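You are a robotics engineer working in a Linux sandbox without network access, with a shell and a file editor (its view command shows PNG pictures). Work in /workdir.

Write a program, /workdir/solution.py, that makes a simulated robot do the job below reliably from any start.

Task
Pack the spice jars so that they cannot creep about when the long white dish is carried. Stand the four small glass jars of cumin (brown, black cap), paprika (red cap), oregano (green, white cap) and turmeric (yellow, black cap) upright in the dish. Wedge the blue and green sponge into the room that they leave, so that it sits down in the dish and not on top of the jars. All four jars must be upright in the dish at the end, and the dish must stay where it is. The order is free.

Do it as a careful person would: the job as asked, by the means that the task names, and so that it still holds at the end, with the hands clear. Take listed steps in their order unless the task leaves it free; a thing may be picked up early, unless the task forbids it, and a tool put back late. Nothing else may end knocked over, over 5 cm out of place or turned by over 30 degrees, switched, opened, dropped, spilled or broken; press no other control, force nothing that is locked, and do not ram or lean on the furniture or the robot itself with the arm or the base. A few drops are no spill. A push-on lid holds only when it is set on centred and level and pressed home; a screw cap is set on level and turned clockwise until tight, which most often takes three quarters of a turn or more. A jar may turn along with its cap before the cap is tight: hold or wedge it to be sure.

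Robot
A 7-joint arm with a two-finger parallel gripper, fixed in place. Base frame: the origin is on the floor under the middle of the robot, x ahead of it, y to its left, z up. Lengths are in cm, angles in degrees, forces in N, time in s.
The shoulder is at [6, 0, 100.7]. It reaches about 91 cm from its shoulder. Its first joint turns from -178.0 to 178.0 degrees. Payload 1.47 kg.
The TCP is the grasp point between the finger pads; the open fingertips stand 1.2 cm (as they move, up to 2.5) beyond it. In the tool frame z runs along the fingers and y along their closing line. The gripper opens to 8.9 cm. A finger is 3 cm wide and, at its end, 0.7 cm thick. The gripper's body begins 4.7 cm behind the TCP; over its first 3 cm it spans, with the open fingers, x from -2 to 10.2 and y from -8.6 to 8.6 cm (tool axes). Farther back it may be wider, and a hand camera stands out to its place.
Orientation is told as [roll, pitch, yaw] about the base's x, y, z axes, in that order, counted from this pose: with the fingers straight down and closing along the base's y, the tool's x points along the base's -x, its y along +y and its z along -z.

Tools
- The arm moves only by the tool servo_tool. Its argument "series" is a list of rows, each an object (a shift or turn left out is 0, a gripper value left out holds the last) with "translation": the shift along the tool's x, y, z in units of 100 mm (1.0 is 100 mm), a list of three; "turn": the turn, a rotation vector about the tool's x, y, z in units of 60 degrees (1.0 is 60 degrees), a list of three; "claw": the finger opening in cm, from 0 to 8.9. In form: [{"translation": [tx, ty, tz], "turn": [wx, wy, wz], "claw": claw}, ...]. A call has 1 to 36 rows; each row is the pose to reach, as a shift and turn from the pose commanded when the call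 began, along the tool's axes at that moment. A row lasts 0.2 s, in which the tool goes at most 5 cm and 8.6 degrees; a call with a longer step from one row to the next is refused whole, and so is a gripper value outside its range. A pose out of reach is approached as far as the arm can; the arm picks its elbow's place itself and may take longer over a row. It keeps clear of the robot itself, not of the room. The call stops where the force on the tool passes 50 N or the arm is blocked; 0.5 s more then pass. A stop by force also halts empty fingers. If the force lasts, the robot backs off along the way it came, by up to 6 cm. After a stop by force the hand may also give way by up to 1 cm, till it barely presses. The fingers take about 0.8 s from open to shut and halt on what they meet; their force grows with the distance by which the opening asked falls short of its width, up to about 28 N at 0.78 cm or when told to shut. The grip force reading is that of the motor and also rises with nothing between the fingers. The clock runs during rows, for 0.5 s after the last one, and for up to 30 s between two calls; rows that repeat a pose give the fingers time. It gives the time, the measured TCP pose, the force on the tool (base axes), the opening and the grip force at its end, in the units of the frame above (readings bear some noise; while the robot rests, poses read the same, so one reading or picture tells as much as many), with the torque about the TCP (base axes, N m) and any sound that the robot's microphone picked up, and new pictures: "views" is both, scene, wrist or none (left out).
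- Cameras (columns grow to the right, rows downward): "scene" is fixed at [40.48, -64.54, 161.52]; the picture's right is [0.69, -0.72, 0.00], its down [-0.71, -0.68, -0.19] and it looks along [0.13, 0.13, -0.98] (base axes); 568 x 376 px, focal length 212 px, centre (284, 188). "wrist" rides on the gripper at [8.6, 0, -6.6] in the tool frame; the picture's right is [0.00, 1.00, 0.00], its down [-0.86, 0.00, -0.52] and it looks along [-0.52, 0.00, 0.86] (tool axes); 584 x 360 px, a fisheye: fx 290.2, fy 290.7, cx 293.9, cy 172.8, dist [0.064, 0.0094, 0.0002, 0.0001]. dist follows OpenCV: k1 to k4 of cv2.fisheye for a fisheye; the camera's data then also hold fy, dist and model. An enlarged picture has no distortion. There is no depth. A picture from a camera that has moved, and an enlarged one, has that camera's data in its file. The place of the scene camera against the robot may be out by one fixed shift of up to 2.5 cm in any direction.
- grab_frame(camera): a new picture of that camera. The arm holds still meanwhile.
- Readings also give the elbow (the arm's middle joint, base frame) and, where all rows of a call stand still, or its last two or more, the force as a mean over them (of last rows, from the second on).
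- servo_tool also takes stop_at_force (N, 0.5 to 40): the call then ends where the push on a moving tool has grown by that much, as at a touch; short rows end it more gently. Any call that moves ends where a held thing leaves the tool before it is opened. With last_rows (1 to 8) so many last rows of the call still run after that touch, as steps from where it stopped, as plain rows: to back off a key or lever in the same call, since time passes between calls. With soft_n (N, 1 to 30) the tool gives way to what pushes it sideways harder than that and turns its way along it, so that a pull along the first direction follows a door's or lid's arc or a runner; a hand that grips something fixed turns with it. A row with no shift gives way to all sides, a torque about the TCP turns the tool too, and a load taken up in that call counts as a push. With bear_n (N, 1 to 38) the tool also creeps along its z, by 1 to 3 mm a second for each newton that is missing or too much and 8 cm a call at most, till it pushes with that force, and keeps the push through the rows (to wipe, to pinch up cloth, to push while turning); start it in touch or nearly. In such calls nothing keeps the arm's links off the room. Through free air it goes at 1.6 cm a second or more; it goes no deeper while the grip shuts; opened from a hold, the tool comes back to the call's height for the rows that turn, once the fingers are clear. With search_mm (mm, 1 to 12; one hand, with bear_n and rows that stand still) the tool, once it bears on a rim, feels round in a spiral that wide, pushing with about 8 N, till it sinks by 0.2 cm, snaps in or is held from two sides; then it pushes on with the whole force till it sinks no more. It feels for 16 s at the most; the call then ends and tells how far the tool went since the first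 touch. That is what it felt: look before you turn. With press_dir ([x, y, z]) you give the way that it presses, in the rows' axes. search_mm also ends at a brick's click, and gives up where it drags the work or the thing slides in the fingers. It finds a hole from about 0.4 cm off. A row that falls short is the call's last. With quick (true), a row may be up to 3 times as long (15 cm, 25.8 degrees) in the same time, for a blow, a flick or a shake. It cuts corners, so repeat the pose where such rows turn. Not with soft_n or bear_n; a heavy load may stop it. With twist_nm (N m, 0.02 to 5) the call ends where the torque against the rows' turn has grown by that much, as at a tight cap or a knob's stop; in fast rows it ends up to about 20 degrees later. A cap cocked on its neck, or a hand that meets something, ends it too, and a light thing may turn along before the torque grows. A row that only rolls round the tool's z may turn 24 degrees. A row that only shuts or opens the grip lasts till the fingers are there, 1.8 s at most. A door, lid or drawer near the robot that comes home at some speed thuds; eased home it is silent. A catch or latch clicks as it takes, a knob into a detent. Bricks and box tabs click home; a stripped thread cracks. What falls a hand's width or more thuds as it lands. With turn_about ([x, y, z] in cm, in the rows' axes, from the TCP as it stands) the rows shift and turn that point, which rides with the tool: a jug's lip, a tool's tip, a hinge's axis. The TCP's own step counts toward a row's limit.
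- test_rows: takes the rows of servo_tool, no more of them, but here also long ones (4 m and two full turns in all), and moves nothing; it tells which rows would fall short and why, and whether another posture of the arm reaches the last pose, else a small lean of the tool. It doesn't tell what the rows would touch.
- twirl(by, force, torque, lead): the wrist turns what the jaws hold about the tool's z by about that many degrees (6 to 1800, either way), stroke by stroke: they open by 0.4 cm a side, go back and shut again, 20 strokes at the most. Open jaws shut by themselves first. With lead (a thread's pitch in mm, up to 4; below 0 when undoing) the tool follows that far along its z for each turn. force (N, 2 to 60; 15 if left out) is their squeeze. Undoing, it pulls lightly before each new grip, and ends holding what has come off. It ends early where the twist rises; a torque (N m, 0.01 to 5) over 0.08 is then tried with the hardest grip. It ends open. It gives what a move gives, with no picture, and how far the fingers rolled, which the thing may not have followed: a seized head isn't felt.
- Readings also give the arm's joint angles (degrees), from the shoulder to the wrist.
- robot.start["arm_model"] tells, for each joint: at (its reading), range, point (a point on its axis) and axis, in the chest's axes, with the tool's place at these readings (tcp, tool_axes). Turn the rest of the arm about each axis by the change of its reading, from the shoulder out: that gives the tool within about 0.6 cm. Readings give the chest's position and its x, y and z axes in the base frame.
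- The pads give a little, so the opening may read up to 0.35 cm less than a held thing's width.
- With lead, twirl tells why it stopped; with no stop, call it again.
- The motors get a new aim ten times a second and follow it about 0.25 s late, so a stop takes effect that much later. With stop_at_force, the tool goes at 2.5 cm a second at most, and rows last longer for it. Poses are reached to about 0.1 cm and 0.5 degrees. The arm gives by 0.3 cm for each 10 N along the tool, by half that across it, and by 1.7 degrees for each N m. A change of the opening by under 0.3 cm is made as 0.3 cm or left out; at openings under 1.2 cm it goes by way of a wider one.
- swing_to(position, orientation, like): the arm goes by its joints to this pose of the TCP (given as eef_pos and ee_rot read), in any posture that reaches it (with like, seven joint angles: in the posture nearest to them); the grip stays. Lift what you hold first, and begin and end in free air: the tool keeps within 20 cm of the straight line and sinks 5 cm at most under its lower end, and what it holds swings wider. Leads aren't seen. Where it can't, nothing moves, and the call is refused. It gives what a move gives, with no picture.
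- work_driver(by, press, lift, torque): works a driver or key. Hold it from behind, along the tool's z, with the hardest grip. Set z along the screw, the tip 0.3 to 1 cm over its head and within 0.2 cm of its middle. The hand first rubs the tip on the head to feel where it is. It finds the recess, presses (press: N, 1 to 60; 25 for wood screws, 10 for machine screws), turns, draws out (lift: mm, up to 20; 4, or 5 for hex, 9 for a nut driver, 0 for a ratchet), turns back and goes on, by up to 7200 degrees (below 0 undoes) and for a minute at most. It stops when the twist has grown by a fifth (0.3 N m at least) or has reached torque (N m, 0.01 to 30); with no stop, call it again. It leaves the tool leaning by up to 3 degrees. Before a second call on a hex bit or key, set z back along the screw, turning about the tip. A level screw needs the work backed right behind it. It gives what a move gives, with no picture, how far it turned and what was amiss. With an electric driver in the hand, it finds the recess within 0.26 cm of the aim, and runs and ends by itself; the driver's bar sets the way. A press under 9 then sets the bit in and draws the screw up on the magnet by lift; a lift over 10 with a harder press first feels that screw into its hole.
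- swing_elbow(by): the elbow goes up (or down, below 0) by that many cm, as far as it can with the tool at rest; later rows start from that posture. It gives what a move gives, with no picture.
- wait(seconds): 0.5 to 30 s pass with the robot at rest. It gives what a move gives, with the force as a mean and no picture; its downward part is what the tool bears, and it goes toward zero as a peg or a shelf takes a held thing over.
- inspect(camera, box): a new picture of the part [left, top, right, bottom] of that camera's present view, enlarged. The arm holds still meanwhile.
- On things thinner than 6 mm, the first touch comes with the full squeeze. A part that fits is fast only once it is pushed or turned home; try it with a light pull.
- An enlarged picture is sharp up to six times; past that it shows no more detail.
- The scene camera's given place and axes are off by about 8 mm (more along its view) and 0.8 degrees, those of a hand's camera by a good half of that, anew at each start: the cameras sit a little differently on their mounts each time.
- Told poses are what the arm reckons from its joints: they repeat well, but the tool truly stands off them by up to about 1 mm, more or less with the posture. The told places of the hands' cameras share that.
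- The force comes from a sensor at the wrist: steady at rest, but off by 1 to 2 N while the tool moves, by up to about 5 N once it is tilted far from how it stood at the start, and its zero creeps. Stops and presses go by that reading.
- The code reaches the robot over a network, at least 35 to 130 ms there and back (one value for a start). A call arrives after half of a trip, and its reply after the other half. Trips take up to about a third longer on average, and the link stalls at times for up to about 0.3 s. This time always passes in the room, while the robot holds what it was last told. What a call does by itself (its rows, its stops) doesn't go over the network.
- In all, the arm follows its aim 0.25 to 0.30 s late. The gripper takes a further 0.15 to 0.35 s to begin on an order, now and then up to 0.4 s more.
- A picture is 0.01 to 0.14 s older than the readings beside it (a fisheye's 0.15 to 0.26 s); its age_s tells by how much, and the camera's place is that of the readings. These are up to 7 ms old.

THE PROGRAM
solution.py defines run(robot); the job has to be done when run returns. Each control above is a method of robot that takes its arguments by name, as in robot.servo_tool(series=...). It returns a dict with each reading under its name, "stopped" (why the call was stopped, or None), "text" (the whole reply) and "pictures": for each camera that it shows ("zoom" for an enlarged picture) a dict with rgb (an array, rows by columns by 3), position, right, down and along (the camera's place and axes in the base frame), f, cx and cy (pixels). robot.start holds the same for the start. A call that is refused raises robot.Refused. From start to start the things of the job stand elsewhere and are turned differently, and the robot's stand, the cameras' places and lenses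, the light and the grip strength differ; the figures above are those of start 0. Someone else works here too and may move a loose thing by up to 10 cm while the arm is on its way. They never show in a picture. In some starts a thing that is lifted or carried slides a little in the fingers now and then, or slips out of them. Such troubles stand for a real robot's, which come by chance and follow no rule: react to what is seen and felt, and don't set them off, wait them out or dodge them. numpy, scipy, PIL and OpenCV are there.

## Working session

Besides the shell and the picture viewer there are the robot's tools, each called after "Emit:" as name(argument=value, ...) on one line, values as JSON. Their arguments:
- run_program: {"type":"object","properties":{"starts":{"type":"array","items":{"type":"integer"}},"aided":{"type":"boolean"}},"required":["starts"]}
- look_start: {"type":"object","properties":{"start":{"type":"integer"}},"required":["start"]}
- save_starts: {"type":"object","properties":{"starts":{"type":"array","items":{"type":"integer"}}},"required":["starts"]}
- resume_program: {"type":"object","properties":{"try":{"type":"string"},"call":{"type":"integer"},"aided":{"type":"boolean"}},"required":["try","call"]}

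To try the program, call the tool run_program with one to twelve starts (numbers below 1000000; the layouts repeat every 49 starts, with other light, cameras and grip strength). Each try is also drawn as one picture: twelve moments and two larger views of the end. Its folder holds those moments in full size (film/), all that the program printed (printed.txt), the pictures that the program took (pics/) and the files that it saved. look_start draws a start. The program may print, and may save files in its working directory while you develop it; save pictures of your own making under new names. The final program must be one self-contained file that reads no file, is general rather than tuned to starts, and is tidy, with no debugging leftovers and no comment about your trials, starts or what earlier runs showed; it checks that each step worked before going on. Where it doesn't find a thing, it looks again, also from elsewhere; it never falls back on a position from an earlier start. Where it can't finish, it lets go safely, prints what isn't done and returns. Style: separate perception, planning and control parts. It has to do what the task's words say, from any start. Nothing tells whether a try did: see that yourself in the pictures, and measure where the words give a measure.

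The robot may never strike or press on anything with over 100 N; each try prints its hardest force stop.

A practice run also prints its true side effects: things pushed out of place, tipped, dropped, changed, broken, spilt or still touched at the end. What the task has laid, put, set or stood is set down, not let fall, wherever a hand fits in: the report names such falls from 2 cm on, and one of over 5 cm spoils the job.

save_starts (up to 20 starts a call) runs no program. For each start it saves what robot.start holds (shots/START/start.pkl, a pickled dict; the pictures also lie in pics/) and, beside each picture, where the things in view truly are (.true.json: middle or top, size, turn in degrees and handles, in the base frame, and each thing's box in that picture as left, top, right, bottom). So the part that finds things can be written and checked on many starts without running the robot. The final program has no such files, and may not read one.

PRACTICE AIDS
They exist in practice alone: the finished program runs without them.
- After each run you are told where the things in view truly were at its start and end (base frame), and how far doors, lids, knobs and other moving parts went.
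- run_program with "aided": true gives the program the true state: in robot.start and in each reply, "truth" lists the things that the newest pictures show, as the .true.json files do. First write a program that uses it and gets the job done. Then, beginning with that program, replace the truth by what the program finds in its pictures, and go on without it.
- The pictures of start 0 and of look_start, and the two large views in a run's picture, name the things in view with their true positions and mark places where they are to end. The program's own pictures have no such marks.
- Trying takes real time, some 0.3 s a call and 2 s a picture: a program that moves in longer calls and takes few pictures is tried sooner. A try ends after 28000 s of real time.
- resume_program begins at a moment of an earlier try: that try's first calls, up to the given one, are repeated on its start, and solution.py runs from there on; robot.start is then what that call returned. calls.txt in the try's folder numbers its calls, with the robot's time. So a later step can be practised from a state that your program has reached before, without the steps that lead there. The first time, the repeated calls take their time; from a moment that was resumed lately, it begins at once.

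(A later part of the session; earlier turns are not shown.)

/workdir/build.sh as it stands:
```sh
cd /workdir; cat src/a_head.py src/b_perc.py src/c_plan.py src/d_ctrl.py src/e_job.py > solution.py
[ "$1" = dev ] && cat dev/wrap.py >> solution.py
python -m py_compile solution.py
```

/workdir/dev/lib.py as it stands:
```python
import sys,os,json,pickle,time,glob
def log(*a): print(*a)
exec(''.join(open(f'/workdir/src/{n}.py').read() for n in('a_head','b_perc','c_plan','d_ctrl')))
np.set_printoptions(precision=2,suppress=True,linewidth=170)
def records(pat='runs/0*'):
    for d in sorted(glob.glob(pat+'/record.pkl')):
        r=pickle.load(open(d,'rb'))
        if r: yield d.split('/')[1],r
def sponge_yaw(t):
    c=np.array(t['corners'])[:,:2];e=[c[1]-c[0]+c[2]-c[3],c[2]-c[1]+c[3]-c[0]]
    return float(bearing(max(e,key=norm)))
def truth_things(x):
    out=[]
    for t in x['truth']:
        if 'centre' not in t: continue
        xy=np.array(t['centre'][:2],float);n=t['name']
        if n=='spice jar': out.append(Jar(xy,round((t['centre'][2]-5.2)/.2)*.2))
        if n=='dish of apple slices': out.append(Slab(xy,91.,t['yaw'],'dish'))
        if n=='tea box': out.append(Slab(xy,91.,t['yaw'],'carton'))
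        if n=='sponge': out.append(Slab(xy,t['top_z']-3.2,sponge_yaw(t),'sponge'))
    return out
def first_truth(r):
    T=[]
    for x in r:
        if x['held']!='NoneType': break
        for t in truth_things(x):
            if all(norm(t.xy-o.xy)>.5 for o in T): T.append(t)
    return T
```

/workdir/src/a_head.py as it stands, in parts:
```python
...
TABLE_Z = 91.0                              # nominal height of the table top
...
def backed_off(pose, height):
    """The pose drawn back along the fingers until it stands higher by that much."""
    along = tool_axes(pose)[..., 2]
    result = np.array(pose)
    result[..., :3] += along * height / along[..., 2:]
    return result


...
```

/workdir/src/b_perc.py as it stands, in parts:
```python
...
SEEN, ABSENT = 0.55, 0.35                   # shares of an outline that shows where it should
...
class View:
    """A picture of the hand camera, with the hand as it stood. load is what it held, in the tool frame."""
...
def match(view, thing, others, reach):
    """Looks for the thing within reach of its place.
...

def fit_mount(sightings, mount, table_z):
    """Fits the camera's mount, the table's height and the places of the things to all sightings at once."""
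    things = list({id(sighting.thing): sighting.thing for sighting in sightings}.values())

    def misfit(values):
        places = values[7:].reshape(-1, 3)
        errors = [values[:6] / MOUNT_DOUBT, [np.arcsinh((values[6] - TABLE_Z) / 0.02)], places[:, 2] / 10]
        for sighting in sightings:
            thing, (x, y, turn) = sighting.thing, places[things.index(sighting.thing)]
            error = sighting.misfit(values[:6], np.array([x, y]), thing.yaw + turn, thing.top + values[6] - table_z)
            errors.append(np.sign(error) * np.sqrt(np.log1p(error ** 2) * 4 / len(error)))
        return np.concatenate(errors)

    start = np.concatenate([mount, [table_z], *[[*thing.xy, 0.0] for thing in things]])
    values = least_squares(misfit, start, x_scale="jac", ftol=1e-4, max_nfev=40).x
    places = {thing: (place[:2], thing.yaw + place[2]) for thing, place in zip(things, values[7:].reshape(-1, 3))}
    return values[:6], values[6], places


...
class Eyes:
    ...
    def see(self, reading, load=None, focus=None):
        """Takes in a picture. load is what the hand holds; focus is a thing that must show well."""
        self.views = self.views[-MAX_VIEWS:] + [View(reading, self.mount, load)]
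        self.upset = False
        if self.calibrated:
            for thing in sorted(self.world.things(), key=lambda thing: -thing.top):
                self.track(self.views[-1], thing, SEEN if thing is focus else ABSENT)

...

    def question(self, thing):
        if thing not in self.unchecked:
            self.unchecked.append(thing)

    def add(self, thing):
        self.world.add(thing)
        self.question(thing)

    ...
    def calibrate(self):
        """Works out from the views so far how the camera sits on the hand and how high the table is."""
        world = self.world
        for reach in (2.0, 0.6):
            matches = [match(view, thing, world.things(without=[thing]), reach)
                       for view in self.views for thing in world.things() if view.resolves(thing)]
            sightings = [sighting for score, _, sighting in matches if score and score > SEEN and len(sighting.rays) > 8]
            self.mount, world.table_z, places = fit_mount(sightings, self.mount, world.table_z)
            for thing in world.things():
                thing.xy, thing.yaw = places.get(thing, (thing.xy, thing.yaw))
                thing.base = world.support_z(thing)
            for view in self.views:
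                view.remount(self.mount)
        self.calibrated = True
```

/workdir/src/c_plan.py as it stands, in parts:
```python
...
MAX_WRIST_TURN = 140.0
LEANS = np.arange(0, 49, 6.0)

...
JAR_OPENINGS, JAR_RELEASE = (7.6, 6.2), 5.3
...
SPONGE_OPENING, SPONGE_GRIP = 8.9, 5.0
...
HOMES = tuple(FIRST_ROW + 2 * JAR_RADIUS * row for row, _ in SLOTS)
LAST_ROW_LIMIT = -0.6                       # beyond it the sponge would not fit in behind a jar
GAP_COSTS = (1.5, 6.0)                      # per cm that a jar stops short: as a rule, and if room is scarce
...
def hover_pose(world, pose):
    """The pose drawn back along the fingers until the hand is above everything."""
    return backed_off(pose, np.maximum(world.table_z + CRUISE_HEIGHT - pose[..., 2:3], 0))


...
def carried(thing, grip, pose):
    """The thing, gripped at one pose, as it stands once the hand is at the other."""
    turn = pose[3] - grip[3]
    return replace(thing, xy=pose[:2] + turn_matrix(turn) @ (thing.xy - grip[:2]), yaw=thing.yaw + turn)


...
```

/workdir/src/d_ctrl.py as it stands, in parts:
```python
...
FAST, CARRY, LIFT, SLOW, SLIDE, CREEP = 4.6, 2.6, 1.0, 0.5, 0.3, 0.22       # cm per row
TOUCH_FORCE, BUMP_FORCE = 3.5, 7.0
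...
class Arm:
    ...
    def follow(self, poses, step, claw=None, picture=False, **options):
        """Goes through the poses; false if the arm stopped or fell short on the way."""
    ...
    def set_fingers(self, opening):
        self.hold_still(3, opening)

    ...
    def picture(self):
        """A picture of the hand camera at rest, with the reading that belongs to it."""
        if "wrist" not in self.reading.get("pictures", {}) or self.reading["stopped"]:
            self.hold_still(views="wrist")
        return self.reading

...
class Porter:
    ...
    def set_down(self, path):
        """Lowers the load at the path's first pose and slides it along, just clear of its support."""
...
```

```bash
cd /workdir && cat src/d_ctrl.py src/e_job.py; cat dev/wrap.py; cat dev/plantest.py
```

```text
# =============================================================================
# Control
# =============================================================================

MAX_ROWS, ROW_TURN = 36, 8.0
FAST, CARRY, LIFT, SLOW, SLIDE, CREEP = 4.6, 2.6, 1.0, 0.5, 0.3, 0.22       # cm per row
TOUCH_FORCE, BUMP_FORCE = 3.5, 7.0
MAX_SAG = 0.9           # of a load in the fingers; a touch higher up may be the dish's rim
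MAX_LOOKS = 40


def measured_frame(reading):
    axes = Rotation.from_euler("xyz", reading["ee_rot"], degrees=True).as_matrix() @ TOOL_DOWN
    return np.array(reading["eef_pos"], float), axes


def rows_through(poses, step):
    """Poses along the path, one for each row, no farther apart than a row may go."""
    poses = np.array(poses)
    poses[:, 3] = np.degrees(np.unwrap(np.radians(poses[:, 3])))
    change = np.diff(poses, axis=0)
    turn_step = min(ROW_TURN, ROW_TURN * step)
    effort = np.maximum(norm(change[:, :3]) / step, norm(change[:, 3:]) / turn_step)
    effort = np.concatenate([[0], np.cumsum(effort + 1e-9)])
    marks = np.linspace(0, effort[-1], int(np.ceil(effort[-1])) + 1)[1:]
    return np.column_stack([np.interp(marks, effort, column) for column in poses.T])


class Arm:
    """Moves the hand along poses. Rows count from the commanded pose, so that pose is tracked."""

    def __init__(self, robot):
        self.robot = robot
        self.reading = robot.start
        self.position, self.axes = measured_frame(robot.start)

    @property
    def pose(self):
        across, along = self.axes[:, 1], self.axes[:, 2]
        heading = bearing(across) + 90
        return make_pose(self.position[:2], self.position[2], heading,
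                         np.degrees(np.arctan2(along[:2] @ direction(heading), -along[2])))

    @property
    def gap(self):
        return self.reading["finger_gap"]

    def holds(self, thing):
        """Whether the fingers have the sponge, or the jar by its glass."""
        if thing.kind == "jar":
            return abs(self.gap - 2 * JAR_RADIUS + 0.05) < 0.3
        return self.is_loaded() and self.gap < SPONGE_GRIP + 1.0

    def is_loaded(self):
        """Whether anything is between the fingers."""
        return self.gap > 3.0 and self.reading["finger_force"] > 1.5

    def note(self, reading, goal):
        """Takes in a reading; true if the goal was reached."""
        self.reading = reading
        position, axes = measured_frame(reading)
        turn = Rotation.from_matrix(axes @ tool_axes(goal).T).as_rotvec()
        reached = not reading["stopped"] and norm(position - goal[:3]) < 0.6 and norm(turn) < np.radians(3)
        trust = 0.25 if reached else 1.0
        self.position = goal[:3] + trust * (position - goal[:3])
        self.axes = Rotation.from_rotvec(trust * turn).as_matrix() @ tool_axes(goal)
        return reached

    def run_rows(self, poses, claw=None, **options):
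        series = []
        for pose in poses:
            turn = Rotation.from_matrix(self.axes.T @ tool_axes(pose)).as_rotvec(degrees=True)
            series.append({"translation": ((pose[:3] - self.position) @ self.axes / 10).tolist(),
                           "turn": (turn / 60).tolist()})
            if claw is not None:
                series[-1]["claw"] = float(claw)
        return self.note(self.robot.servo_tool(series=series, **options), poses[-1])

    def follow(self, poses, step, claw=None, picture=False, **options):
        """Goes through the poses; false if the arm stopped or fell short on the way."""
        rows = list(rows_through([self.pose, *poses], step))
        rows += rows[-1:] * (2 if picture else 0)
        batches = np.array_split(np.array(rows), int(np.ceil(len(rows) / MAX_ROWS)))
        for batch in batches:
            if picture and batch is batches[-1]:
                options["views"] = "wrist"
            if not self.run_rows(batch, claw, **options):
                return False
        return True

    def hold_still(self, rows=2, claw=None, **options):
        self.run_rows([self.pose] * rows, claw, **options)

    def set_fingers(self, opening):
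        self.hold_still(3, opening)

    def feel_down(self, lowest):
        """Lowers the hand until it meets something, to that height at most; true if it did."""
        self.follow([raised(self.pose, lowest - self.pose[2])], CREEP, stop_at_force=TOUCH_FORCE)
        return bool(self.reading["stopped"])

    def picture(self):
        """A picture of the hand camera at rest, with the reading that belongs to it."""
        if "wrist" not in self.reading.get("pictures", {}) or self.reading["stopped"]:
            self.hold_still(views="wrist")
        return self.reading

    def unwind(self, poses):
        """Swings to the first of the poses that it can, with the elbow up and the last joint near its middle."""
        for pose in poses:
            orientation = Rotation.from_matrix(tool_axes(pose) @ TOOL_DOWN.T).as_euler("xyz", degrees=True)
            try:
                reading = self.robot.swing_to(position=pose[:3].tolist(), orientation=orientation.tolist(),
                                              like=[float(azimuth(pose)), -10, 0, 100, 0, 80, 0])
            except self.robot.Refused:
                continue
            if self.note(reading, pose):
                return
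        raise Trouble("the arm cannot get into its working posture")


class Scout:
    """Takes the hand camera, with the hand empty, to where it has to look."""

    def __init__(self, arm, eyes):
        self.arm, self.eyes, self.world = arm, eyes, eyes.world

    def look_from(self, goal, claw=SPONGE_OPENING, focus=None):
        """Goes over everything to the goal and looks; false if the arm did not get all the way."""
        for last_try in (False, True):
            start = hover_pose(self.world, self.arm.pose)
            reached = self.arm.follow([start, *cruise_path(start, goal)], FAST, claw, picture=True)
            if reached or last_try or norm(self.arm.pose[:3] - goal[:3]) < 8:
                break
            self.arm.follow([raised(self.arm.pose, 6.0)], CARRY)
            self.arm.unwind(ready_poses(goal))
        self.eyes.see(self.arm.picture(), focus=focus)
        return reached

    def survey(self):
        """Finds the things and calibrates the camera on them."""
        self.arm.follow([raised(self.arm.pose, 8.0)], FAST)
        self.arm.unwind(ready_poses(self.arm.pose))
        for poses in sweeps(self.arm.pose):
            for pose in poses:
                self.look_from(pose)
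            self.eyes.find()
            if self.world.dish and self.world.jars:
                break
        else:
            raise Trouble(f"{' and '.join(self.eyes.missing())} cannot be found")
        for pose in calibration_looks(self.world):
            self.look_from(pose)
        self.eyes.calibrate()
        self.eyes.find()
        self.make_sure()
        self.eyes.find()
        self.world.trodden += [thing.footprint() for thing in self.world.things() if thing not in self.eyes.unchecked]

    def bears_out(self, thing):
        """Whether a close look shows the thing where it is thought to be."""
        for pose in close_looks(thing.xy, thing.top, 30.0):
            self.look_from(pose, focus=thing)
            if thing not in self.eyes.unchecked:
                return True
        return False

    def make_sure(self):
        """Looks until all things are found and their places are borne out."""
        eyes = self.eyes
        search = [pose for poses in sweeps(self.arm.pose) for pose in poses]
        for _ in range(MAX_LOOKS):
            if eyes.unchecked:
                thing = min(eyes.unchecked, key=lambda thing: norm(thing.xy - self.arm.pose[:2]))
                if self.bears_out(thing):
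                    continue
                eyes.drop(thing, views_kept=3)
                search = close_looks(thing.xy, self.world.table_z, 48.0) + search
            elif not eyes.missing():
                return
            elif search:
                self.look_from(search.pop(0))
            else:
                break
            eyes.find()
        raise Trouble(f"{' and '.join(eyes.missing()) or 'one of the things'} cannot be found")


class Mishap(Exception):
    """A step of a transfer went wrong in a way that can be made good."""


class Porter:
    """Carries out transfers and checks each step of them."""

    def __init__(self, arm, eyes, scout):
        self.arm, self.eyes, self.scout, self.world = arm, eyes, scout, eyes.world
        self.thing = None       # the thing in the hand, as it stood when it was gripped
        self.grip = None        # the pose at which that was
        self.trail = []         # the poses that it has been carried through

    def move(self, transfer):
        """Moves the thing, or after a mishap leaves it somewhere safe and gives false. The hand ends empty."""
        try:
            self.carry(self.take(transfer))
            self.set_down(transfer.put.path)
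            done = True
        except Mishap as mishap:
            print(f"Moving the {transfer.thing.kind}: {mishap}; trying anew.")
            self.set_aside()
            done = False
        self.let_go()
        return done

    def fail_at(self, pose, text):
        """The mishap; later plans will avoid that pose."""
        self.world.mishaps.append(pose)
        return Mishap(text)

    def take(self, transfer):
        """Looks at the thing from right above, grips it and gives the route to carry it along."""
        arm, thing, pick = self.arm, transfer.thing, transfer.pick
        planned = replace(thing)
        if not self.scout.look_from(hover_pose(self.world, pick.grip), pick.opening, focus=thing):
            raise self.fail_at(pick.grip, "the hand did not get over it")
        if self.eyes.upset:
            raise Mishap("something is not where it was")
        grip = grip_following(pick.grip, planned, thing)
        route = carry_path(self.world, thing, grip, transfer.put.path[0])
        if route is None:
            raise self.fail_at(pick.grip, "there is no free way to carry it")
        self.eyes.question(thing)
        if not arm.follow([hover_pose(self.world, grip), grip], SLOW, stop_at_force=BUMP_FORCE):
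            raise self.fail_at(pick.grip, "the hand was stopped on its way down")
        self.eyes.drop(thing)
        self.thing, self.grip, self.trail = thing, grip, [route[0]]
        arm.set_fingers(0.0 if thing.kind == "jar" else SPONGE_GRIP)
        if not arm.holds(thing):
            raise Mishap("the fingers did not get hold of it")
        return route

    def carry(self, route):
        for index, stage in enumerate([route[:1]] + carry_stages(self.world, self.thing, self.grip, route)):
            reached = self.arm.follow(stage, CARRY if index else LIFT)
            self.trail += [pose for pose in stage if reached]
            if not self.arm.holds(self.thing):
                raise Mishap("it slipped")
            if not reached:
                raise self.fail_at(stage[-1], "the arm was stopped")
        self.eyes.see(self.arm.picture(), load=load_points(self.thing, self.grip))
        if self.eyes.upset:
            self.go_back(len(self.trail))
            raise Mishap("something is not where it was")

    def set_down(self, path):
        """Lowers the load at the path's first pose and slides it along, just clear of its support."""
        arm = self.arm
        if arm.pose[2] > path[0, 2] + CARRY_LIFTS[0]:
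            arm.follow([raised(path[0], CARRY_LIFTS[0] - 0.4)], SLOW, stop_at_force=TOUCH_FORCE)
        touched = arm.reading["stopped"] or arm.feel_down(path[0, 2] - 0.8)
        height = arm.pose[2] - path[0, 2]
        if not arm.holds(self.thing):
            raise Mishap("it slipped")
        if not touched or height > MAX_SAG:
            raise self.fail_at(path[0], "it did not come down on the ground")
        if len(path) > 1:
            slide = raised(path, height + (0.15 if self.thing.kind == "jar" else 0.03))
            arm.follow(slide[:1], CREEP)
            arm.follow(slide, SLIDE, stop_at_force=2 * BUMP_FORCE)
            arm.feel_down(arm.pose[2] - 1.0)

    def go_back(self, count):
        """Retraces that many poses of the trail, high enough for a load that has sagged."""
        back, self.trail = self.trail[::-1][:count], self.trail[:max(len(self.trail) - count + 1, 1)]
        height = 0.0 if self.arm.holds(self.thing) else DISH_HEIGHT + 0.8
        self.arm.follow(raised(np.array(back[:1]), height), LIFT)
        self.arm.follow(raised(np.array(back), height), CARRY)

    def set_aside(self):
        """Sets whatever is in the fingers down at the last place of its trail that is clear of the dish's rim."""
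        if self.thing is None or not self.arm.is_loaded():
            return
        rooms = [rim_distance(self.world.dish, carried(self.thing, self.grip, pose)) for pose in self.trail[::-1]]
        count = next((index for index, room in enumerate(rooms) if room > 1.0), len(rooms) - 1)
        if count > 0:
            self.go_back(count + 1)
        if self.arm.is_loaded():
            self.arm.feel_down(self.grip[2] - self.thing.base + self.world.table_z - 0.8)

    def let_go(self):
        """Opens the fingers and draws the hand back above everything."""
        arm, thing = self.arm, self.thing
        if thing is not None:
            self.eyes.add(carried(thing, self.grip, arm.pose))
            self.thing = None
            arm.set_fingers(JAR_RELEASE if thing.kind == "jar" else SPONGE_OPENING)
            arm.follow([backed_off(arm.pose, 2.6)], LIFT, picture=thing.kind == "sponge")
            if thing.kind == "sponge":
                self.eyes.see(arm.picture())
        arm.follow([hover_pose(self.world, arm.pose)], CARRY)

# =============================================================================
# The job
# =============================================================================

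MAX_TRANSFERS, MAX_WEDGINGS = 30, 4


class Job:
    def __init__(self, robot):
        self.eyes = Eyes()
        self.world = self.eyes.world
        arm = Arm(robot)
        self.scout = Scout(arm, self.eyes)
        self.porter = Porter(arm, self.eyes, self.scout)
        self.layout = None

    def packed(self):
        return self.layout.packed(self.world) if self.layout and self.world.dish else []

    def inspect_dish(self, count):
        """Looks at the packed part of the dish from that many sides."""
        dish = self.world.dish
        for pose in close_looks(self.layout.to_world(dish, (-3.0, 0.0)), dish.top, 34.0)[:count]:
            self.scout.look_from(pose)

    def do(self):
        self.scout.survey()
        wedgings = 0
        for _ in range(MAX_TRANSFERS):
            self.scout.make_sure()
            if not self.packed():
                self.layout = choose_layout(self.world)
            if is_wedged(self.world, self.layout):
                return
            if wedgings == MAX_WEDGINGS:
                raise Trouble("the sponge does not stay tight against the jars")
            transfer = next_transfer(self.world, self.layout)
            if self.porter.move(transfer) and transfer.purpose != "relay":
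                wedgings += transfer.purpose == "wedge"
                self.inspect_dish(3 if transfer.purpose == "wedge" else 1)
        raise Trouble("too many steps have gone wrong")


def run(robot):
    job = Job(robot)
    try:
        job.do()
        print("Done: the four jars stand in the dish and the sponge is wedged in behind them.")
    except (Trouble, robot.Refused) as trouble:
        print(f"Not done: {trouble}. {len(job.packed())} of {JAR_COUNT} jars are packed and the sponge is not wedged.")
        job.porter.set_aside()
        job.porter.let_go()


# ---- dev wrapper -------------------------------------------------------------
import pickle, time, traceback
np.set_printoptions(precision=2, suppress=True, linewidth=200)
LOG = open('dev.log', 'w'); REC = []
def log(*a): print(*a, file=LOG, flush=True)
def _syaw(t):
    c=np.array(t['corners'])[:,:2];e=[c[1]-c[0]+c[2]-c[3],c[2]-c[1]+c[3]-c[0]]
    return float(bearing(max(e,key=norm)))
_KIND={'spice jar':'jar','dish of apple slices':'dish','tea box':'carton','sponge':'sponge'}
def _errs(w,truth):
    o=[]
    for t in w.things():
        c=[u for u in truth if 'centre' in u and _KIND.get(u['name'])==t.kind]
        if not c: continue
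        u=min(c,key=lambda u:norm(np.array(u['centre'][:2])-t.xy));d=norm(np.array(u['centre'][:2])-t.xy)
        if t.kind=='jar' and d>3.5: continue
        o.append(f"{t.kind[0]}{d:.2f}"+('' if t.kind=='jar' else f"/{wrap((_syaw(u) if t.kind=='sponge' else u['yaw'])-t.yaw,180):.1f}")+(f"T{u['tilt']}" if t.kind=='jar' and u.get('tilt',0)>3 else ''))
    return ' '.join(o)
class _Proxy:
    def __init__(s,r): s._r=r;s.n=0
    def __getattr__(s,k):
        v=getattr(s._r,k)
        if k in('start','Refused'): return v
        def f(**kw):
            try: r=v(**kw)
            except s._r.Refused as e: log('REFUSED',k,str(e)[:200]);raise
            s.n+=1
            log(f"  #{s.n} t{r['clock']:.0f} {k[:5]} n{len(kw.get('series',[]))} p{r['eef_pos']} g{r['finger_gap']} gf{r['finger_force']} F{r['ft_force']} e{r['elbow'][2]:.0f}",(r['stopped'] or '')[:110],r.get('sound') or r.get('sounds') or '')
            return r
        return f
_see=Eyes.see
def _see2(s,reading,load=None,focus=None):
    t0=time.process_time();s._sc=[]
    _see(s,reading,load,focus)
    REC.append({**{k:reading.get(k) for k in('pictures','truth','eef_pos','ee_rot','finger_gap','clock','joint angles','ft_force')},'held':'NoneType' if load is None else 'x','load':load,'calibrated':s.calibrated})
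    tr=reading.get('truth') or []
    log(f'see {len(REC)-1}',_errs(s.world,tr),'| unch',[t.kind[0] for t in s.unchecked],'UPSET'*bool(s.upset),' '.join(s._sc),f'{time.process_time()-t0:.1f}s')
    if load is not None:
        pos,ax=measured_frame(reading)
        for u in tr:
            if 'centre' in u and u['name'] in('spice jar','sponge') and norm(np.array(u['centre'])-pos)<4.3:
                log('   INHAND',u['name'],(np.array(u['centre'])-pos)@ax,'dz',round(u['centre'][2]-pos[2],2),'tilt',u.get('tilt'),round(wrap(_syaw(u)-bearing(ax[:,1])-90,180),1) if u['name']=='sponge' else '')
Eyes.see=_see2
_track=Eyes.track;_match=match
def _track2(s,view,thing,least):
    global match
    def m(*a):
        r=_match(*a)
        if r[0] is not None: s._sc.append(f'{thing.kind[0]}:{r[0]:.2f}')
        return r
    match=m
    try: _track(s,view,thing,least)
    finally: match=_match
Eyes.track=_track2
def _after(cls,name,fn):
    old=getattr(cls,name)
    def new(s,*a,**k):
        r=old(s,*a,**k);fn(s,r,*a);return r
    setattr(cls,name,new)
_after(Eyes,'find',lambda s,r:log('FIND',[(t.kind,t.xy.round(1).tolist()) for t in s.world.things()]))
_after(Eyes,'calibrate',lambda s,r:log('CAL',s.mount[:3],np.degrees(s.mount[3:]),round(s.world.table_z,2),_errs(s.world,[u for x in REC for u in x['truth'] or []])))
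_after(Eyes,'drop',lambda s,r,t,*a:log('drop',t.kind,t.xy))
_next=next_transfer
def next_transfer(w,l):
    t0=time.process_time();t=_next(w,l)
    log('==',t.purpose,t.thing.kind,t.pick.grip.round(1),'->',t.put.path[-1].round(1),f'cost {t.cost:.1f} {time.process_time()-t0:.1f}s');return t
_wedged=is_wedged
def is_wedged(w,l):
    r=_wedged(w,l)
    log('STATE',[l.to_local(w.dish,j.xy).round(2).tolist() for j in w.jars if w.dish.flat_distance(j.xy)<0],'dish',w.dish.xy,round(w.dish.yaw,1),
        (l.to_local(w.dish,w.sponge.xy),round(wrap(w.sponge.yaw-w.dish.yaw,180),1),np.sort([w.sponge.flat_distance(j.xy)-JAR_RADIUS for j in w.jars])[:2]) if w.dish.flat_distance(w.sponge.xy)<0 else '',r);return r
_print=print
def print(*a,**k):
    _print(*a,**k)
    if not k: _print('>>>',*a,file=LOG,flush=True)
_run=run
def run(robot):
    try: _run(_Proxy(robot))
    except Exception: log(traceback.format_exc());raise
    finally: pickle.dump(REC,open('record.pkl','wb'))
import sys,os,json,pickle,time
exec(open('src/a_head.py').read()+open('src/c_plan.py').read())
def world_from_truth(things):
    w=World()
    for t in things:
        if t['name']=='spice jar': w.jars.append(Jar(np.array(t['centre'][:2]),t['centre'][2]-5.2))
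        if t['name']=='dish of apple slices': w.dish=Slab(np.array(t['centre'][:2]),91.,t['yaw'],'dish')
        if t['name']=='tea box': w.carton=Slab(np.array(t['centre'][:2]),91.,t['yaw'],'carton')
        if t['name']=='sponge':
            c=np.array(t['corners'])[:,:2];e=[c[1]-c[0]+c[2]-c[3],c[2]-c[1]+c[3]-c[0]];e=max(e,key=norm)
            w.sponge=Slab(c.mean(0),t['top_z']-3.2,float(bearing(e)),'sponge')
    return w
def simulate(w):
    t0=time.time();w.trodden=[t.footprint() for t in w.things()]
    out=[]
    try:
        lay=choose_layout(w);out.append(('near' if radius(lay.to_world(w.dish,(-10,0)))<radius(w.dish.xy) else 'far')+f' gc{lay.gap_cost} {time.time()-t0:.0f}s')
        for k in range(10):
            tr=next_transfer(w,lay);th=tr.thing;g=tr.put.path[-1]
            path=carry_path(w,th,tr.pick.grip,tr.put.path[0])
            s=f"{tr.purpose[0]}{'J' if isinstance(th,Jar) else 'S'} l{g[4]:.0f} c{tr.cost:.1f} h{path[0,2]-tr.pick.grip[2] if path is not None else -1:.0f}"
            if isinstance(th,Jar):
                if tr.purpose=='pack':
                    gap=lay.to_local(w.dish,g[:2])[0]-HOMES[len(lay.packed(w))]-.05
                    if gap>.1: s+=f' g{gap:.1f}'
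                for j,xy in tr.put.shoved.items(): j.xy=xy;s+=' P'
                th.xy=g[:2].copy();th.base=w.support_z(th)
            else:
                sh=(tr.pick.grip[:2]-th.xy)@direction(tr.pick.grip[3]);s+=f' x{sh:.0f}'
                th.xy=g[:2]-sh*direction(g[3]);th.yaw=g[3]
            out.append(s)
            if tr.purpose=='wedge': break
        else: out.append('FAIL loop')
    except Trouble as e: out.append('FAIL '+str(e))
    return ' | '.join(out)+f' {time.time()-t0:.0f}s'
if __name__=='__main__':
    ids=[int(x) for x in sys.argv[1:]] or sorted(int(d) for d in os.listdir('shots') if os.path.exists(f'shots/{d}/start.pkl'))
    for i in ids:
        t=json.load(open(f'shots/{i}/pics/000_scene.true.json'))['things']
        print(i,simulate(world_from_truth(t)),flush=True)
```

```bash
cd /workdir && cat tmp/hang.py; cat tmp/far.py; ls runs | tail -30; nproc
```

```text
exec(open('dev/lib.py').read())
M=pickle.load(open('tmp/mounts.pkl','rb'))['010_start5']
ref=pickle.load(open('runs/010_start5/record.pkl','rb'))
x0=ref[-2];p0=x0['pictures']['wrist'];tcp0,ax0=measured_frame(x0)
C0=np.column_stack([p0[k] for k in('right','down','along')]);Rtc=ax0.T@C0;ttc=(np.array(p0['position'])-tcp0)@ax0
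def reading(f,gap):
    p=json.load(open(f[:-3]+'json'));p['rgb']=cv2.imread(f)[...,::-1]
    C=np.column_stack([p[k] for k in('right','down','along')]);ax=C@Rtc.T
    return {'pictures':{'wrist':p},'eef_pos':np.array(p['position'])-ax@ttc,'ee_rot':Rotation.from_matrix(ax@TOOL_DOWN.T).as_euler('xyz',degrees=True),'finger_gap':gap}
for run,gaps in(('011_start5',[5.2,6.6,7.3,8,8.9,8.9,8.9,8.9,8.9]),('012_start5',[7.3]*5+[8.9]*2)):
    for f,g in zip(sorted(glob.glob(f'runs/{run}/pics/*wrist.png')),gaps):
        x=reading(f,g);v=View(x,M);o=[]
        for dz in(0,.7,1.4,2.1):
            sc,gs,s=match(v,Slab(np.array([61.6,29.3]),91.4+dz,95.,'sponge'),[],1.2);o.append(np.nan if sc is None else sc)
        print(run,x['eef_pos'][2].round(1),g,np.array(o))
for n in ('013_start4','013_start5','013_start15'):
    r=pickle.load(open(f'runs/{n}/record.pkl','rb'));i=max(i for i,x in enumerate(r) if x['load'] is not None)+1
    m=np.array([float(a) for a in [l for l in open(f'runs/{n}/dev.log') if l.startswith('CAL')][0].replace('[',' ').replace(']',' ').split()[1:7]]);m[3:]=np.radians(m[3:])
    v=View(r[i],m);t=[t for t in truth_things(r[i]) if t.kind=='sponge'][0]
    print(n,np.array([match(v,replace(t,base=91.4+dz),[],1.2)[0] or np.nan for dz in(-.4,0,.7,1.4,2.1)]))
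exec(open('dev/plantest.py').read().split("if __name__")[0])
np.set_printoptions(precision=1,suppress=True,linewidth=170)
exec(sys.argv[2] if len(sys.argv)>2 else '')
for i in (int(sys.argv[1]),):
    w=world_from_truth(json.load(open(f'shots/{i}/pics/000_scene.true.json'))['things'])
    for turn in (0,180):
      for side in (1,-1):
        lay=Layout(w.dish.yaw+turn,side,6.0,(-2,-2,3,3));us=[];out=[]
        for k in range(4):
            partly=replace(w,jars=lay.block(w,us),sponge=None)
            opts=[(slot_put(partly,lay,None,l),l) for l in LEANS]
            opts=[(round(p.cost+l/12,1),l,round(lay.to_local(w.dish,p.path[-1,:2])[0],1),round(wrist_turn(p.path[-1]))) for p,l in opts if p.path is not None and np.isfinite(p.cost)]
            out.append(np.array(sorted(opts)[:3]).tolist())
            if not opts: break
            us.append(min(opts)[2])
        later=replace(w,jars=lay.block(w,us if len(us)==4 else HOMES))
        print(i,'end r',round(radius(lay.to_world(w.dish,(-10.5,0)))),side,out,'wedge',[(h,round(p.cost,1)) for h,p in islice(wedge_puts(later,lay),3)])
003_start1
004_start1
005_start1
006_start1
007_start1
008_start1
009_start0
009_start3
009_start9
010_start0
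010_start1
010_start10
010_start11
010_start12
010_start15
010_start16
010_start4
010_start5
010_start6
010_start7
010_start8
011_start5
012_start5
013_start15
013_start4
013_start5
2
```

```bash
cd /workdir && cat runs/013_start15/dev.log | cut -c1-200 | tail -75
```

```text
  #118 t204 servo n11 p[20.03, 59.56, 115.8] g8.88 gf0.1 F[0.5, -0.3, 0.2] e130  
see 24 j0.18 j0.13 j0.26 j0.20 d0.13/-0.0 s0.17/0.4 | unch []  j:0.99 j:0.67 j:1.00 d:0.99 0.1s
STATE [[-10.38, 2.52], [-10.3, -2.41], [-5.27, 2.61]] dish [24.47 65.36] 151.0  False
== pack jar [ 6.9 47.4 98.6 89.  12. ] -> [23.9 68.5 99.  60.3 12. ] cost 9.8 1.5s
  #119 t208 servo n7 p[6.88, 45.48, 107.52] g7.61 gf0.1 F[0.5, -0.2, 0.4] e130  
see 25 j0.10 j0.13 j0.26 j0.20 d0.13/-0.0 s0.17/0.4 | unch []  j:0.96 s:1.00 0.0s
  #120 t213 servo n19 p[6.93, 47.49, 98.6] g7.61 gf0.0 F[0.7, -0.3, 0.4] e130  
drop jar [ 6.89 47.5 ]
  #121 t215 servo n3 p[6.93, 47.45, 98.67] g4.56 gf28.2 F[0.4, -0.5, 2.9] e130  
  #122 t216 servo n4 p[6.94, 47.47, 101.78] g4.56 gf27.8 F[0.7, -0.1, -0.9] e130  
  #123 t218 servo n5 p[15.92, 54.22, 101.8] g4.56 gf28.2 F[0.6, -0.4, -0.9] e129  
  #124 t219 servo n3 p[21.51, 58.35, 101.79] g4.56 gf28.0 F[1.0, -0.3, -1.3] e127  
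  #125 t220 servo n1 p[22.14, 58.77, 101.75] g4.56 gf27.9 F[0.9, -0.2, -1.5] e127  
  #126 t221 servo n1 p[22.85, 59.27, 101.78] g4.56 gf27.8 F[0.4, -0.3, -1.2] e126  
  #127 t222 servo n1 p[23.56, 59.83, 101.73] g4.56 gf28.0 F[0.6, -0.3, -1.2] e126  
  #128 t223 servo n1 p[24.28, 60.3, 101.79] g4.56 gf27.7 F[0.6, -0.2, -0.8] e125  
  #129 t224 servo n1 p[24.93, 60.87, 101.7] g4.56 gf28.0 F[0.7, -0.3, -1.0] e125  
  #130 t224 servo n1 p[25.67, 61.36, 101.8] g4.56 gf27.9 F[0.6, -0.2, -1.2] e124  
  #131 t226 servo n1 p[26.37, 61.88, 101.81] g4.56 gf27.7 F[0.6, -0.6, -1.2] e124  
  #132 t227 servo n1 p[27.16, 62.38, 101.79] g4.56 gf27.7 F[0.9, -0.5, -1.4] e123  
  #133 t228 servo n1 p[28.39, 63.38, 101.78] g4.56 gf28.1 F[0.6, -0.3, -1.1] e122  
  #134 t230 servo n2 p[26.93, 66.06, 101.71] g4.56 gf27.4 F[0.5, -0.3, -1.1] e120  
  #135 t231 servo n1 p[25.37, 66.84, 101.77] g4.56 gf28.3 F[0.8, -0.5, -1.1] e120  
  #136 t231 servo n1 p[24.61, 67.18, 101.85] g4.56 gf28.2 F[0.6, -0.3, -1.1] e119  
  #137 t232 servo n2 p[24.57, 67.2, 101.8] g4.56 gf27.7 F[0.6, -0.2, -1.0] e119  
see 26 j0.13 j0.23 j0.20 d0.10/-0.1 s0.17/0.4 c0.04/0.1 | unch []  j:1.00 d:1.00 0.0s
   INHAND spice jar [-0.37  0.07  2.48] dz -2.5 tilt 0 
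  #138 t236 servo n17 p[24.57, 67.28, 99.07] g4.56 gf28.2 F[0.5, -0.4, 0.8] e120 stopped in row 16: the force on the tool changed by as much as was asked; the commanded pose now lies on the r 
  #139 t237 servo n1 p[24.61, 67.14, 99.18] g4.56 gf28.3 F[0.6, -0.4, -1.0] e120  
  #140 t239 servo n6 p[23.96, 68.47, 99.23] g4.56 gf27.9 F[0.6, -0.4, -1.1] e118  
  #141 t240 servo n5 p[23.97, 68.48, 99.09] g4.56 gf27.8 F[0.8, -0.3, 0.5] e118 stopped in row 4: the force on the tool changed by as much as was asked; the commanded pose now lies on the ro 
  #142 t242 servo n3 p[23.98, 68.47, 99.08] g5.33 gf0.0 F[0.7, -0.3, 0.3] e118  
  #143 t243 servo n3 p[23.69, 68.01, 101.73] g5.33 gf0.1 F[0.6, -0.3, 0.4] e119  
  #144 t245 servo n3 p[23.13, 66.89, 107.36] g5.33 gf0.0 F[0.6, -0.2, -0.2] e119  
  #145 t246 servo n6 p[20.19, 59.52, 115.88] g8.88 gf0.0 F[0.6, -0.4, 0.4] e130  
see 27 j0.29 j0.28 j0.21 j0.27 d0.07/-0.3 s0.17/0.4 | unch []  j:0.97 j:0.66 j:1.00 j:0.93 d:0.98 0.1s
STATE [[-10.42, 2.58], [-10.36, -2.39], [-5.31, 2.64], [-1.93, -2.35]] dish [24.54 65.37] 151.3  False
== wedge sponge [ 39.1  40.5  94.2  37.4 -12. ] -> [ 26.   63.3  94.6 297.8 -12. ] cost 4.5 0.2s
  #146 t249 servo n10 p[41.29, 42.18, 107.43] g8.88 gf0.0 F[0.7, 0.0, 0.3] e123  
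see 28 j0.29 j0.28 j0.21 j0.27 d0.07/-0.3 s0.06/0.5 c0.04/0.1 | unch []  s:1.00 d:0.99 0.1s
  #147 t256 servo n28 p[39.15, 40.56, 94.2] g8.88 gf0.1 F[0.6, -0.4, 0.1] e125  
drop sponge [37.62 39.34]
  #148 t258 servo n3 p[39.18, 40.62, 94.4] g5.21 gf6.2 F[0.4, 0.1, 2.9] e125  
  #149 t259 servo n4 p[39.15, 40.52, 97.43] g5.16 gf4.7 F[0.7, 0.1, 0.0] e125  
  #150 t261 servo n6 p[35.11, 51.65, 97.45] g5.16 gf4.7 F[0.4, 0.1, -0.2] e121  
  #151 t263 servo n6 p[31.61, 61.57, 97.36] g5.16 gf4.9 F[0.2, 0.0, 0.0] e117  
  #152 t264 servo n2 p[31.55, 61.5, 97.4] g5.16 gf5.2 F[0.3, -0.1, 0.2] e117  
see 29 j0.29 j0.28 j0.21 j0.27 d0.07/-0.3 c0.04/0.1 | unch []   0.0s
   INHAND sponge [-1.55 -0.03  2.38] dz -2.0 tilt None -0.0
  #153 t268 servo n17 p[31.6, 61.57, 94.86] g5.21 gf5.8 F[0.5, -0.3, 2.1] e117 stopped in row 15: the force on the tool changed by as much as was asked; the commanded pose now lies on the r 
  #154 t268 servo n1 p[31.53, 61.53, 94.89] g5.21 gf5.7 F[0.9, 0.2, 1.7] e117  
  #155 t275 servo n31 p[26.06, 63.23, 94.85] g5.21 gf5.6 F[1.7, -0.8, 1.9] e119  
  #156 t277 servo n5 p[26.08, 63.26, 94.73] g5.21 gf6.2 F[1.4, -1.0, 3.3] e119 stopped in row 5: the force on the tool changed by as much as was asked; the commanded pose now lies on the ro 
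  #157 t278 servo n3 p[25.98, 63.2, 94.59] g8.88 gf0.1 F[0.5, 0.0, 0.2] e119  
  #158 t280 servo n5 p[26.26, 62.72, 97.2] g8.88 gf0.0 F[0.4, -0.2, 0.2] e120  
see 30 j0.40 j0.12 j0.96 d0.07/0.4 s0.36/-0.4 c0.04/0.1 | unch ['s'] UPSET s:0.73 d:0.96 0.1s
  #159 t281 servo n5 p[27.15, 60.87, 107.35] g8.88 gf0.1 F[0.4, -0.1, 0.2] e121  
  #160 t286 servo n21 p[19.75, 59.27, 115.85] g8.88 gf0.1 F[0.6, -0.3, 0.3] e130  
see 31 j0.19 j0.16 j0.20 d0.08/0.4 s0.21/-0.1 | unch ['j'] UPSET j:0.94 j:0.76 j:1.00 j:0.10 s:0.94 d:0.81 0.1s
  #161 t290 servo n13 p[18.3, 57.35, 117.02] g8.88 gf0.0 F[0.4, -0.2, 0.4] e122  
see 32 j0.15 j0.14 j0.15 d0.10/0.3 s0.18/-0.3 | unch ['j'] UPSET j:0.91 j:0.90 j:1.00 j:0.05 s:1.00 d:0.83 0.1s
  #162 t295 servo n22 p[20.27, 56.88, 116.99] g8.88 gf0.1 F[0.6, -0.3, 0.3] e121  
see 33 j0.15 j0.20 j0.12 d0.12/0.3 s0.14/-0.3 | unch ['j'] UPSET j:0.86 j:1.00 j:0.11 s:0.85 d:0.90 0.1s
  #163 t298 servo n13 p[21.99, 61.09, 121.18] g8.88 gf0.1 F[0.4, -0.4, 0.3] e129  
see 34 j0.15 j0.21 j0.15 d0.12/0.3 s0.19/-0.2 | unch ['j'] UPSET j:0.96 j:0.69 j:1.00 j:0.09 c:1.00 s:0.85 d:0.85 0.1s
  #164 t301 servo n13 p[19.42, 51.79, 122.53] g8.88 gf0.1 F[0.4, -0.1, 0.3] e124  
see 35 j0.15 j0.17 j0.10 d0.13/0.2 s0.17/0.1 | unch ['j'] UPSET j:0.99 j:0.94 j:1.00 j:0.05 s:1.00 d:0.83 0.1s
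  #165 t307 servo n23 p[19.81, 51.66, 122.57] g8.88 gf0.1 F[0.8, -0.7, -0.2] e124  
see 36 j0.15 j0.13 j0.07 d0.13/0.2 s0.12/0.3 | unch ['j'] UPSET j:0.87 j:1.00 j:0.12 s:0.99 d:0.88 0.1s
drop jar [23.97 68.36]
FIND [('jar', [13.8, 68.2]), ('jar', [16.4, 72.4]), ('jar', [17.7, 65.8]), ('jar', [20.3, 69.8]), ('dish', [24.0, 64.9]), ('sponge', [24.8, 64.4]), ('carton', [64.8, 50.8])]
  #166 t311 servo n13 p[18.78, 62.27, 121.08] g8.88 gf0.0 F[0.5, -0.5, 0.3] e129  
see 37 j0.15 j0.16 j0.13 j0.18 d0.11/0.2 s0.15/0.3 | unch []  j:0.97 j:0.76 j:1.00 j:0.83 s:0.95 d:1.00 0.1s
STATE [[-10.45, 2.5], [-10.36, -2.47], [-5.86, 2.5], [-5.66, -2.48]] dish [23.99 64.88] 148.8 (array([0.94, 0.04]), np.float64(-30.2), array([-0.13, -0.05])) True
>>> Done: the four jars stand in the dish and the sponge is wedged in behind them.
```

```bash
cd /workdir && python - <<'E'
import re
def sub(f,a,b):
    s=open(f).read(); assert s.count(a)==1,(f,a,s.count(a)); open(f,'w').write(s.replace(a,b))
f='src/d_ctrl.py'
sub(f,"""            self.set_down(transfer.put.path)
            done = True
""","""            self.set_down(transfer.put.path)
            self.eyes.expect(transfer.put.shoved)
            done = True
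""")
sub(f,"""        arm, thing = self.arm, self.thing
        if thing is not None:
            self.eyes.add(carried(thing, self.grip, arm.pose))
            self.thing = None
            arm.set_fingers(JAR_RELEASE if thing.kind == "jar" else SPONGE_OPENING)
            arm.follow([backed_off(arm.pose, 2.6)], LIFT, picture=thing.kind == "sponge")
            if thing.kind == "sponge":
                self.eyes.see(arm.picture())
        arm.follow([hover_pose(self.world, arm.pose)], CARRY)
""","""        if self.thing is not None:
            thing, self.thing = carried(self.thing, self.grip, self.arm.pose), None
            self.eyes.add(thing)
            if thing.kind == "jar":
                self.arm.set_fingers(JAR_RELEASE)
                self.arm.follow([backed_off(self.arm.pose, 2.6)], LIFT)
            else:
                self.release_sponge(thing)
        self.arm.follow([hover_pose(self.world, self.arm.pose)], CARRY)

    def release_sponge(self, sponge):
        \"\"\"Rises only a little at first, and puts the sponge back if it has come up with the fingers.\"\"\"
        arm, pose = self.arm, self.arm.pose
        for again in range(3):
            if again:
                arm.follow([pose], SLOW, stop_at_force=BUMP_FORCE)
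            arm.set_fingers(SPONGE_OPENING)
            arm.follow([backed_off(pose, 2.8)], LIFT, picture=True)
            if self.eyes.shows_lying(arm.picture(), sponge):
                return
""")
f='src/b_perc.py'
sub(f,"""    def question(self, thing):
""","""    def shows_lying(self, reading, thing):
        \"\"\"False if the picture has the thing's place in view, and the thing is not down on its support there.\"\"\"
        view = View(reading, self.mount)
        scores = [match(view, replace(thing, base=thing.base + lift), [], 1.5)[0] for lift in (-0.3, 0.0, 0.3)]
        return any(score is None or score > SEEN for score in scores)

    def expect(self, places):
        \"\"\"The things have been pushed to these places, which a view has yet to bear out.\"\"\"
        for thing, xy in places.items():
            thing.xy = xy
            self.question(thing)

    def question(self, thing):
""")
sub(f,"def fit_mount(sightings, mount, table_z):","def fit_mount(sightings, mount, table_z, table_doubt):")
sub(f,"[np.arcsinh((values[6] - TABLE_Z) / 0.02)]","[(values[6] - table_z) / table_doubt]")
sub(f,"        for reach in (2.0, 0.6):\n","        for reach, table_doubt in ((2.0, 1.0), (0.6, 0.01)):\n")
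sub(f,"""            self.mount, world.table_z, places = fit_mount(sightings, self.mount, world.table_z)
""","""            self.mount, table_z, places = fit_mount(sightings, self.mount, world.table_z, table_doubt)
            if abs(table_z - world.table_z) > 0.7:      # less than that the pictures cannot tell
                world.table_z = table_z
""")
f='src/c_plan.py'
sub(f,"LEANS = np.arange(0, 49, 6.0)","LEANS = np.arange(0, 61, 6.0)")
sub(f,"LAST_ROW_LIMIT = -0.6 ","LAST_ROW_LIMIT = -0.4 ")
E
sh build.sh dev; (timeout 550 python dev/plantest.py 38 2 9 21 29 1 34 39 16 27 > tmp/pt1.txt; cat tmp/pt1.txt)
```

```text
38 far gc1.5 12s | pJ l54 c9.3 h3 | pJ l36 c10.8 h3 g2.3 | pJ l36 c7.9 h3 P | pJ l30 c13.8 h3 g4.8 | wS l18 c4.7 h3 x-2 16s
2 far gc1.5 11s | pJ l48 c8.2 h3 | pJ l36 c11.1 h3 g2.9 | pJ l30 c6.6 h3 P | pJ l24 c12.7 h3 g5.4 | wS l18 c4.7 h3 x-2 15s
9 far gc1.5 10s | pJ l36 c6.0 h3 | pJ l24 c9.0 h3 g2.3 | pJ l24 c4.9 h3 P | pJ l18 c11.2 h3 g4.8 | wS l12 c3.4 h3 x-2 14s
21 far gc1.5 9s | pJ l30 c5.0 h3 | pJ l24 c10.0 h3 g3.6 | pJ l18 c3.9 h3 P | pJ l18 c8.4 h3 g3.0 | wS l12 c3.7 h3 x-2 12s
29 far gc1.5 9s | pJ l24 c4.6 h3 | pJ l24 c10.0 h3 g3.6 | pJ l18 c3.6 h3 P | pJ l18 c8.1 h3 g3.1 | wS l12 c3.3 h3 x-2 12s
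1 near gc1.5 8s | pJ l6 c1.6 h3 | pJ l0 c0.4 h9 | pJ l0 c0.5 h3 | pJ l0 c3.2 h3 g1.8 | wS l0 c2.4 h3 x2 13s
34 near gc1.5 9s | pJ l0 c0.1 h3 | pJ l0 c0.6 h3 | pJ l0 c0.0 h3 | pJ l0 c3.3 h3 g1.8 | wS l6 c4.4 h12 x2 14s
39 near gc1.5 7s | pJ l0 c0.0 h3 | pJ l0 c0.6 h3 | pJ l0 c0.0 h3 | pJ l0 c3.5 h3 g1.8 | wS l0 c1.0 h12 x2 12s
16 near gc1.5 7s | pJ l6 c1.0 h3 | pJ l0 c0.2 h3 | pJ l0 c0.7 h3 | pJ l6 c4.9 h4 g1.2 | wS l0 c2.6 h3 x2 10s
27 near gc1.5 9s | pJ l6 c1.1 h3 | pJ l0 c0.4 h3 | pJ l0 c0.2 h3 | pJ l0 c3.6 h3 g1.2 | wS l6 c4.5 h3 x2 13s
```

Emit:
run_program(starts=[38,2,9,15], aided=true)

```text
start 38: the program ran to its end; ended at 268 s after 124 calls; force stops 0; side effects: none; picture: runs/014_start38/film.png
truly, at the start (base frame, cm): spice jar middle [77.0, -5.7, 96.2], turned -90.0 degrees; slice dish top [76.8, -30.4, 91.4], turned 117.0 degrees; spice jar middle [72.4, -49.4, 96.2], turned -90.0 degrees; spice jar middle [59.0, -12.2, 96.2], turned -7.0 degrees; spice jar middle [49.6, -46.2, 96.2], turned 173.0 degrees; sponge middle [58.7, -35.1, 92.6]; dish of apple slices middle [76.8, -30.4, 91.8], turned 117.0 degrees; lid middle [59.0, -12.2, 100.8], turned -7.0 degrees; lid middle [49.6, -46.2, 100.8], turned 173.0 degrees
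truly, at the end (base frame, cm): spice jar middle [79.7, -40.9, 96.6], turned -100.0 degrees; slice dish top [76.9, -30.5, 91.4], turned 118.0 degrees; spice jar middle [84.1, -38.7, 96.6], turned -80.0 degrees; spice jar middle [81.9, -34.4, 96.6], turned -11.0 degrees; spice jar middle [77.4, -37.0, 96.6], turned 162.0 degrees; sponge middle [76.5, -29.8, 93.0]; dish of apple slices middle [76.9, -30.5, 91.8], turned 118.0 degrees; lid middle [77.4, -37.0, 101.2], turned 162.0 degrees; lid middle [81.9, -34.4, 101.2], turned -11.0 degrees; lid middle [79.7, -40.9, 101.2], turned -100.0 degrees; lid middle [84.1, -38.7, 101.2], turned -80.0 degrees
Done: the four jars stand in the dish and the sponge is wedged in behind them.

start 2: the program ran to its end; ended at 428 s after 130 calls; force stops 0; side effects: spice tipped; picture: runs/014_start2/film.png
truly, at the start (base frame, cm): spice jar middle [64.7, 44.9, 96.2], turned -136.0 degrees; slice dish top [74.6, 29.9, 91.4], turned 50.0 degrees; spice jar middle [83.7, 12.2, 96.2], turned 43.0 degrees; spice jar middle [45.4, 47.7, 96.2], turned 49.0 degrees; spice jar middle [74.0, 0.4, 96.2], turned 48.0 degrees; sponge middle [62.4, 10.2, 92.6]; dish of apple slices middle [74.6, 29.9, 91.8], turned 50.0 degrees; lid middle [45.4, 47.7, 100.8], turned 49.0 degrees
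truly, at the end (base frame, cm): spice jar middle [65.1, 41.0, 93.3], turned -77.0 degrees; slice dish top [74.6, 29.9, 91.4], turned 50.0 degrees; spice jar middle [82.9, 36.0, 96.6], turned 59.0 degrees; spice jar middle [45.4, 47.7, 96.2], turned 49.0 degrees; spice jar middle [74.0, 0.4, 96.2], turned 48.0 degrees; sponge middle [62.4, 10.2, 92.6]; dish of apple slices middle [74.6, 29.9, 91.8], turned 50.0 degrees; lid middle [74.0, 0.4, 100.8], turned 48.0 degrees
Moving the jar: it slipped; trying anew.
Moving the jar: the arm was stopped; trying anew.
Moving the jar: the arm was stopped; trying anew.
Not done: a jar cannot be found. 1 of 4 jars are packed and the sponge is not wedged.

start 9: the program ran to its end; ended at 266 s after 137 calls; force stops 0; side effects: none; picture: runs/014_start9/film.png
truly, at the start (base frame, cm): spice jar middle [48.5, 54.7, 96.2], turned -45.0 degrees; slice dish top [63.1, 41.5, 91.4], turned 63.0 degrees; spice jar middle [71.6, 15.4, 96.2], turned -136.0 degrees; spice jar middle [32.5, 40.9, 96.2], turned -52.0 degrees; spice jar middle [56.8, 7.6, 96.2], turned -130.0 degrees; sponge middle [46.7, 27.1, 92.6]; dish of apple slices middle [63.1, 41.5, 91.8], turned 63.0 degrees; lid middle [56.8, 7.6, 100.8], turned -130.0 degrees; lid middle [32.5, 40.9, 100.8], turned -52.0 degrees; lid middle [71.6, 15.4, 100.8], turned -136.0 degrees
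truly, at the end (base frame, cm): spice jar middle [70.3, 49.7, 96.6], turned -61.0 degrees; slice dish top [63.2, 41.5, 91.4], turned 62.0 degrees; spice jar middle [65.8, 51.9, 96.6], turned -131.0 degrees; spice jar middle [68.1, 45.3, 96.6], turned -49.0 degrees; spice jar middle [63.8, 47.7, 96.6], turned -78.0 degrees; sponge middle [62.8, 40.7, 93.0]; dish of apple slices middle [63.2, 41.5, 91.8], turned 62.0 degrees; lid middle [63.8, 47.7, 101.2], turned -78.0 degrees; lid middle [68.1, 45.3, 101.2], turned -49.0 degrees; lid middle [65.8, 51.9, 101.2], turned -131.0 degrees; lid middle [70.3, 49.7, 101.2], turned -61.0 degrees
Done: the four jars stand in the dish and the sponge is wedged in behind them.

start 15: the program ran to its end; ended at 289 s after 158 calls; force stops 0; side effects: none; picture: runs/014_start15/film.png
truly, at the start (base frame, cm): spice jar middle [5.6, 62.2, 96.2], turned 0.0 degrees; slice dish top [24.7, 65.4, 91.4], turned -29.0 degrees; spice jar middle [53.9, 55.7, 96.2], turned -97.0 degrees; spice jar middle [6.9, 47.6, 96.2], turned -85.0 degrees; spice jar middle [52.0, 40.5, 96.2], turned 179.0 degrees; sponge middle [37.6, 39.4, 92.6]; dish of apple slices middle [24.7, 65.4, 91.8], turned -29.0 degrees; lid middle [6.9, 47.6, 100.8], turned -85.0 degrees; lid middle [5.6, 62.2, 100.8], turned 0.0 degrees
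truly, at the end (base frame, cm): spice jar middle [14.3, 68.3, 96.6], turned -17.0 degrees; slice dish top [24.7, 65.4, 91.4], turned -29.0 degrees; spice jar middle [16.8, 72.7, 96.6], turned -34.0 degrees; spice jar middle [20.8, 70.4, 96.6], turned -118.0 degrees; spice jar middle [18.3, 66.1, 96.6], turned -81.0 degrees; sponge middle [25.4, 65.0, 93.0]; dish of apple slices middle [24.7, 65.4, 91.8], turned -29.0 degrees; lid middle [18.3, 66.1, 101.2], turned -81.0 degrees; lid middle [14.3, 68.3, 101.2], turned -17.0 degrees; lid middle [20.8, 70.4, 101.2], turned -118.0 degrees; lid middle [16.8, 72.7, 101.2], turned -34.0 degrees
Done: the four jars stand in the dish and the sponge is wedged in behind them.
```

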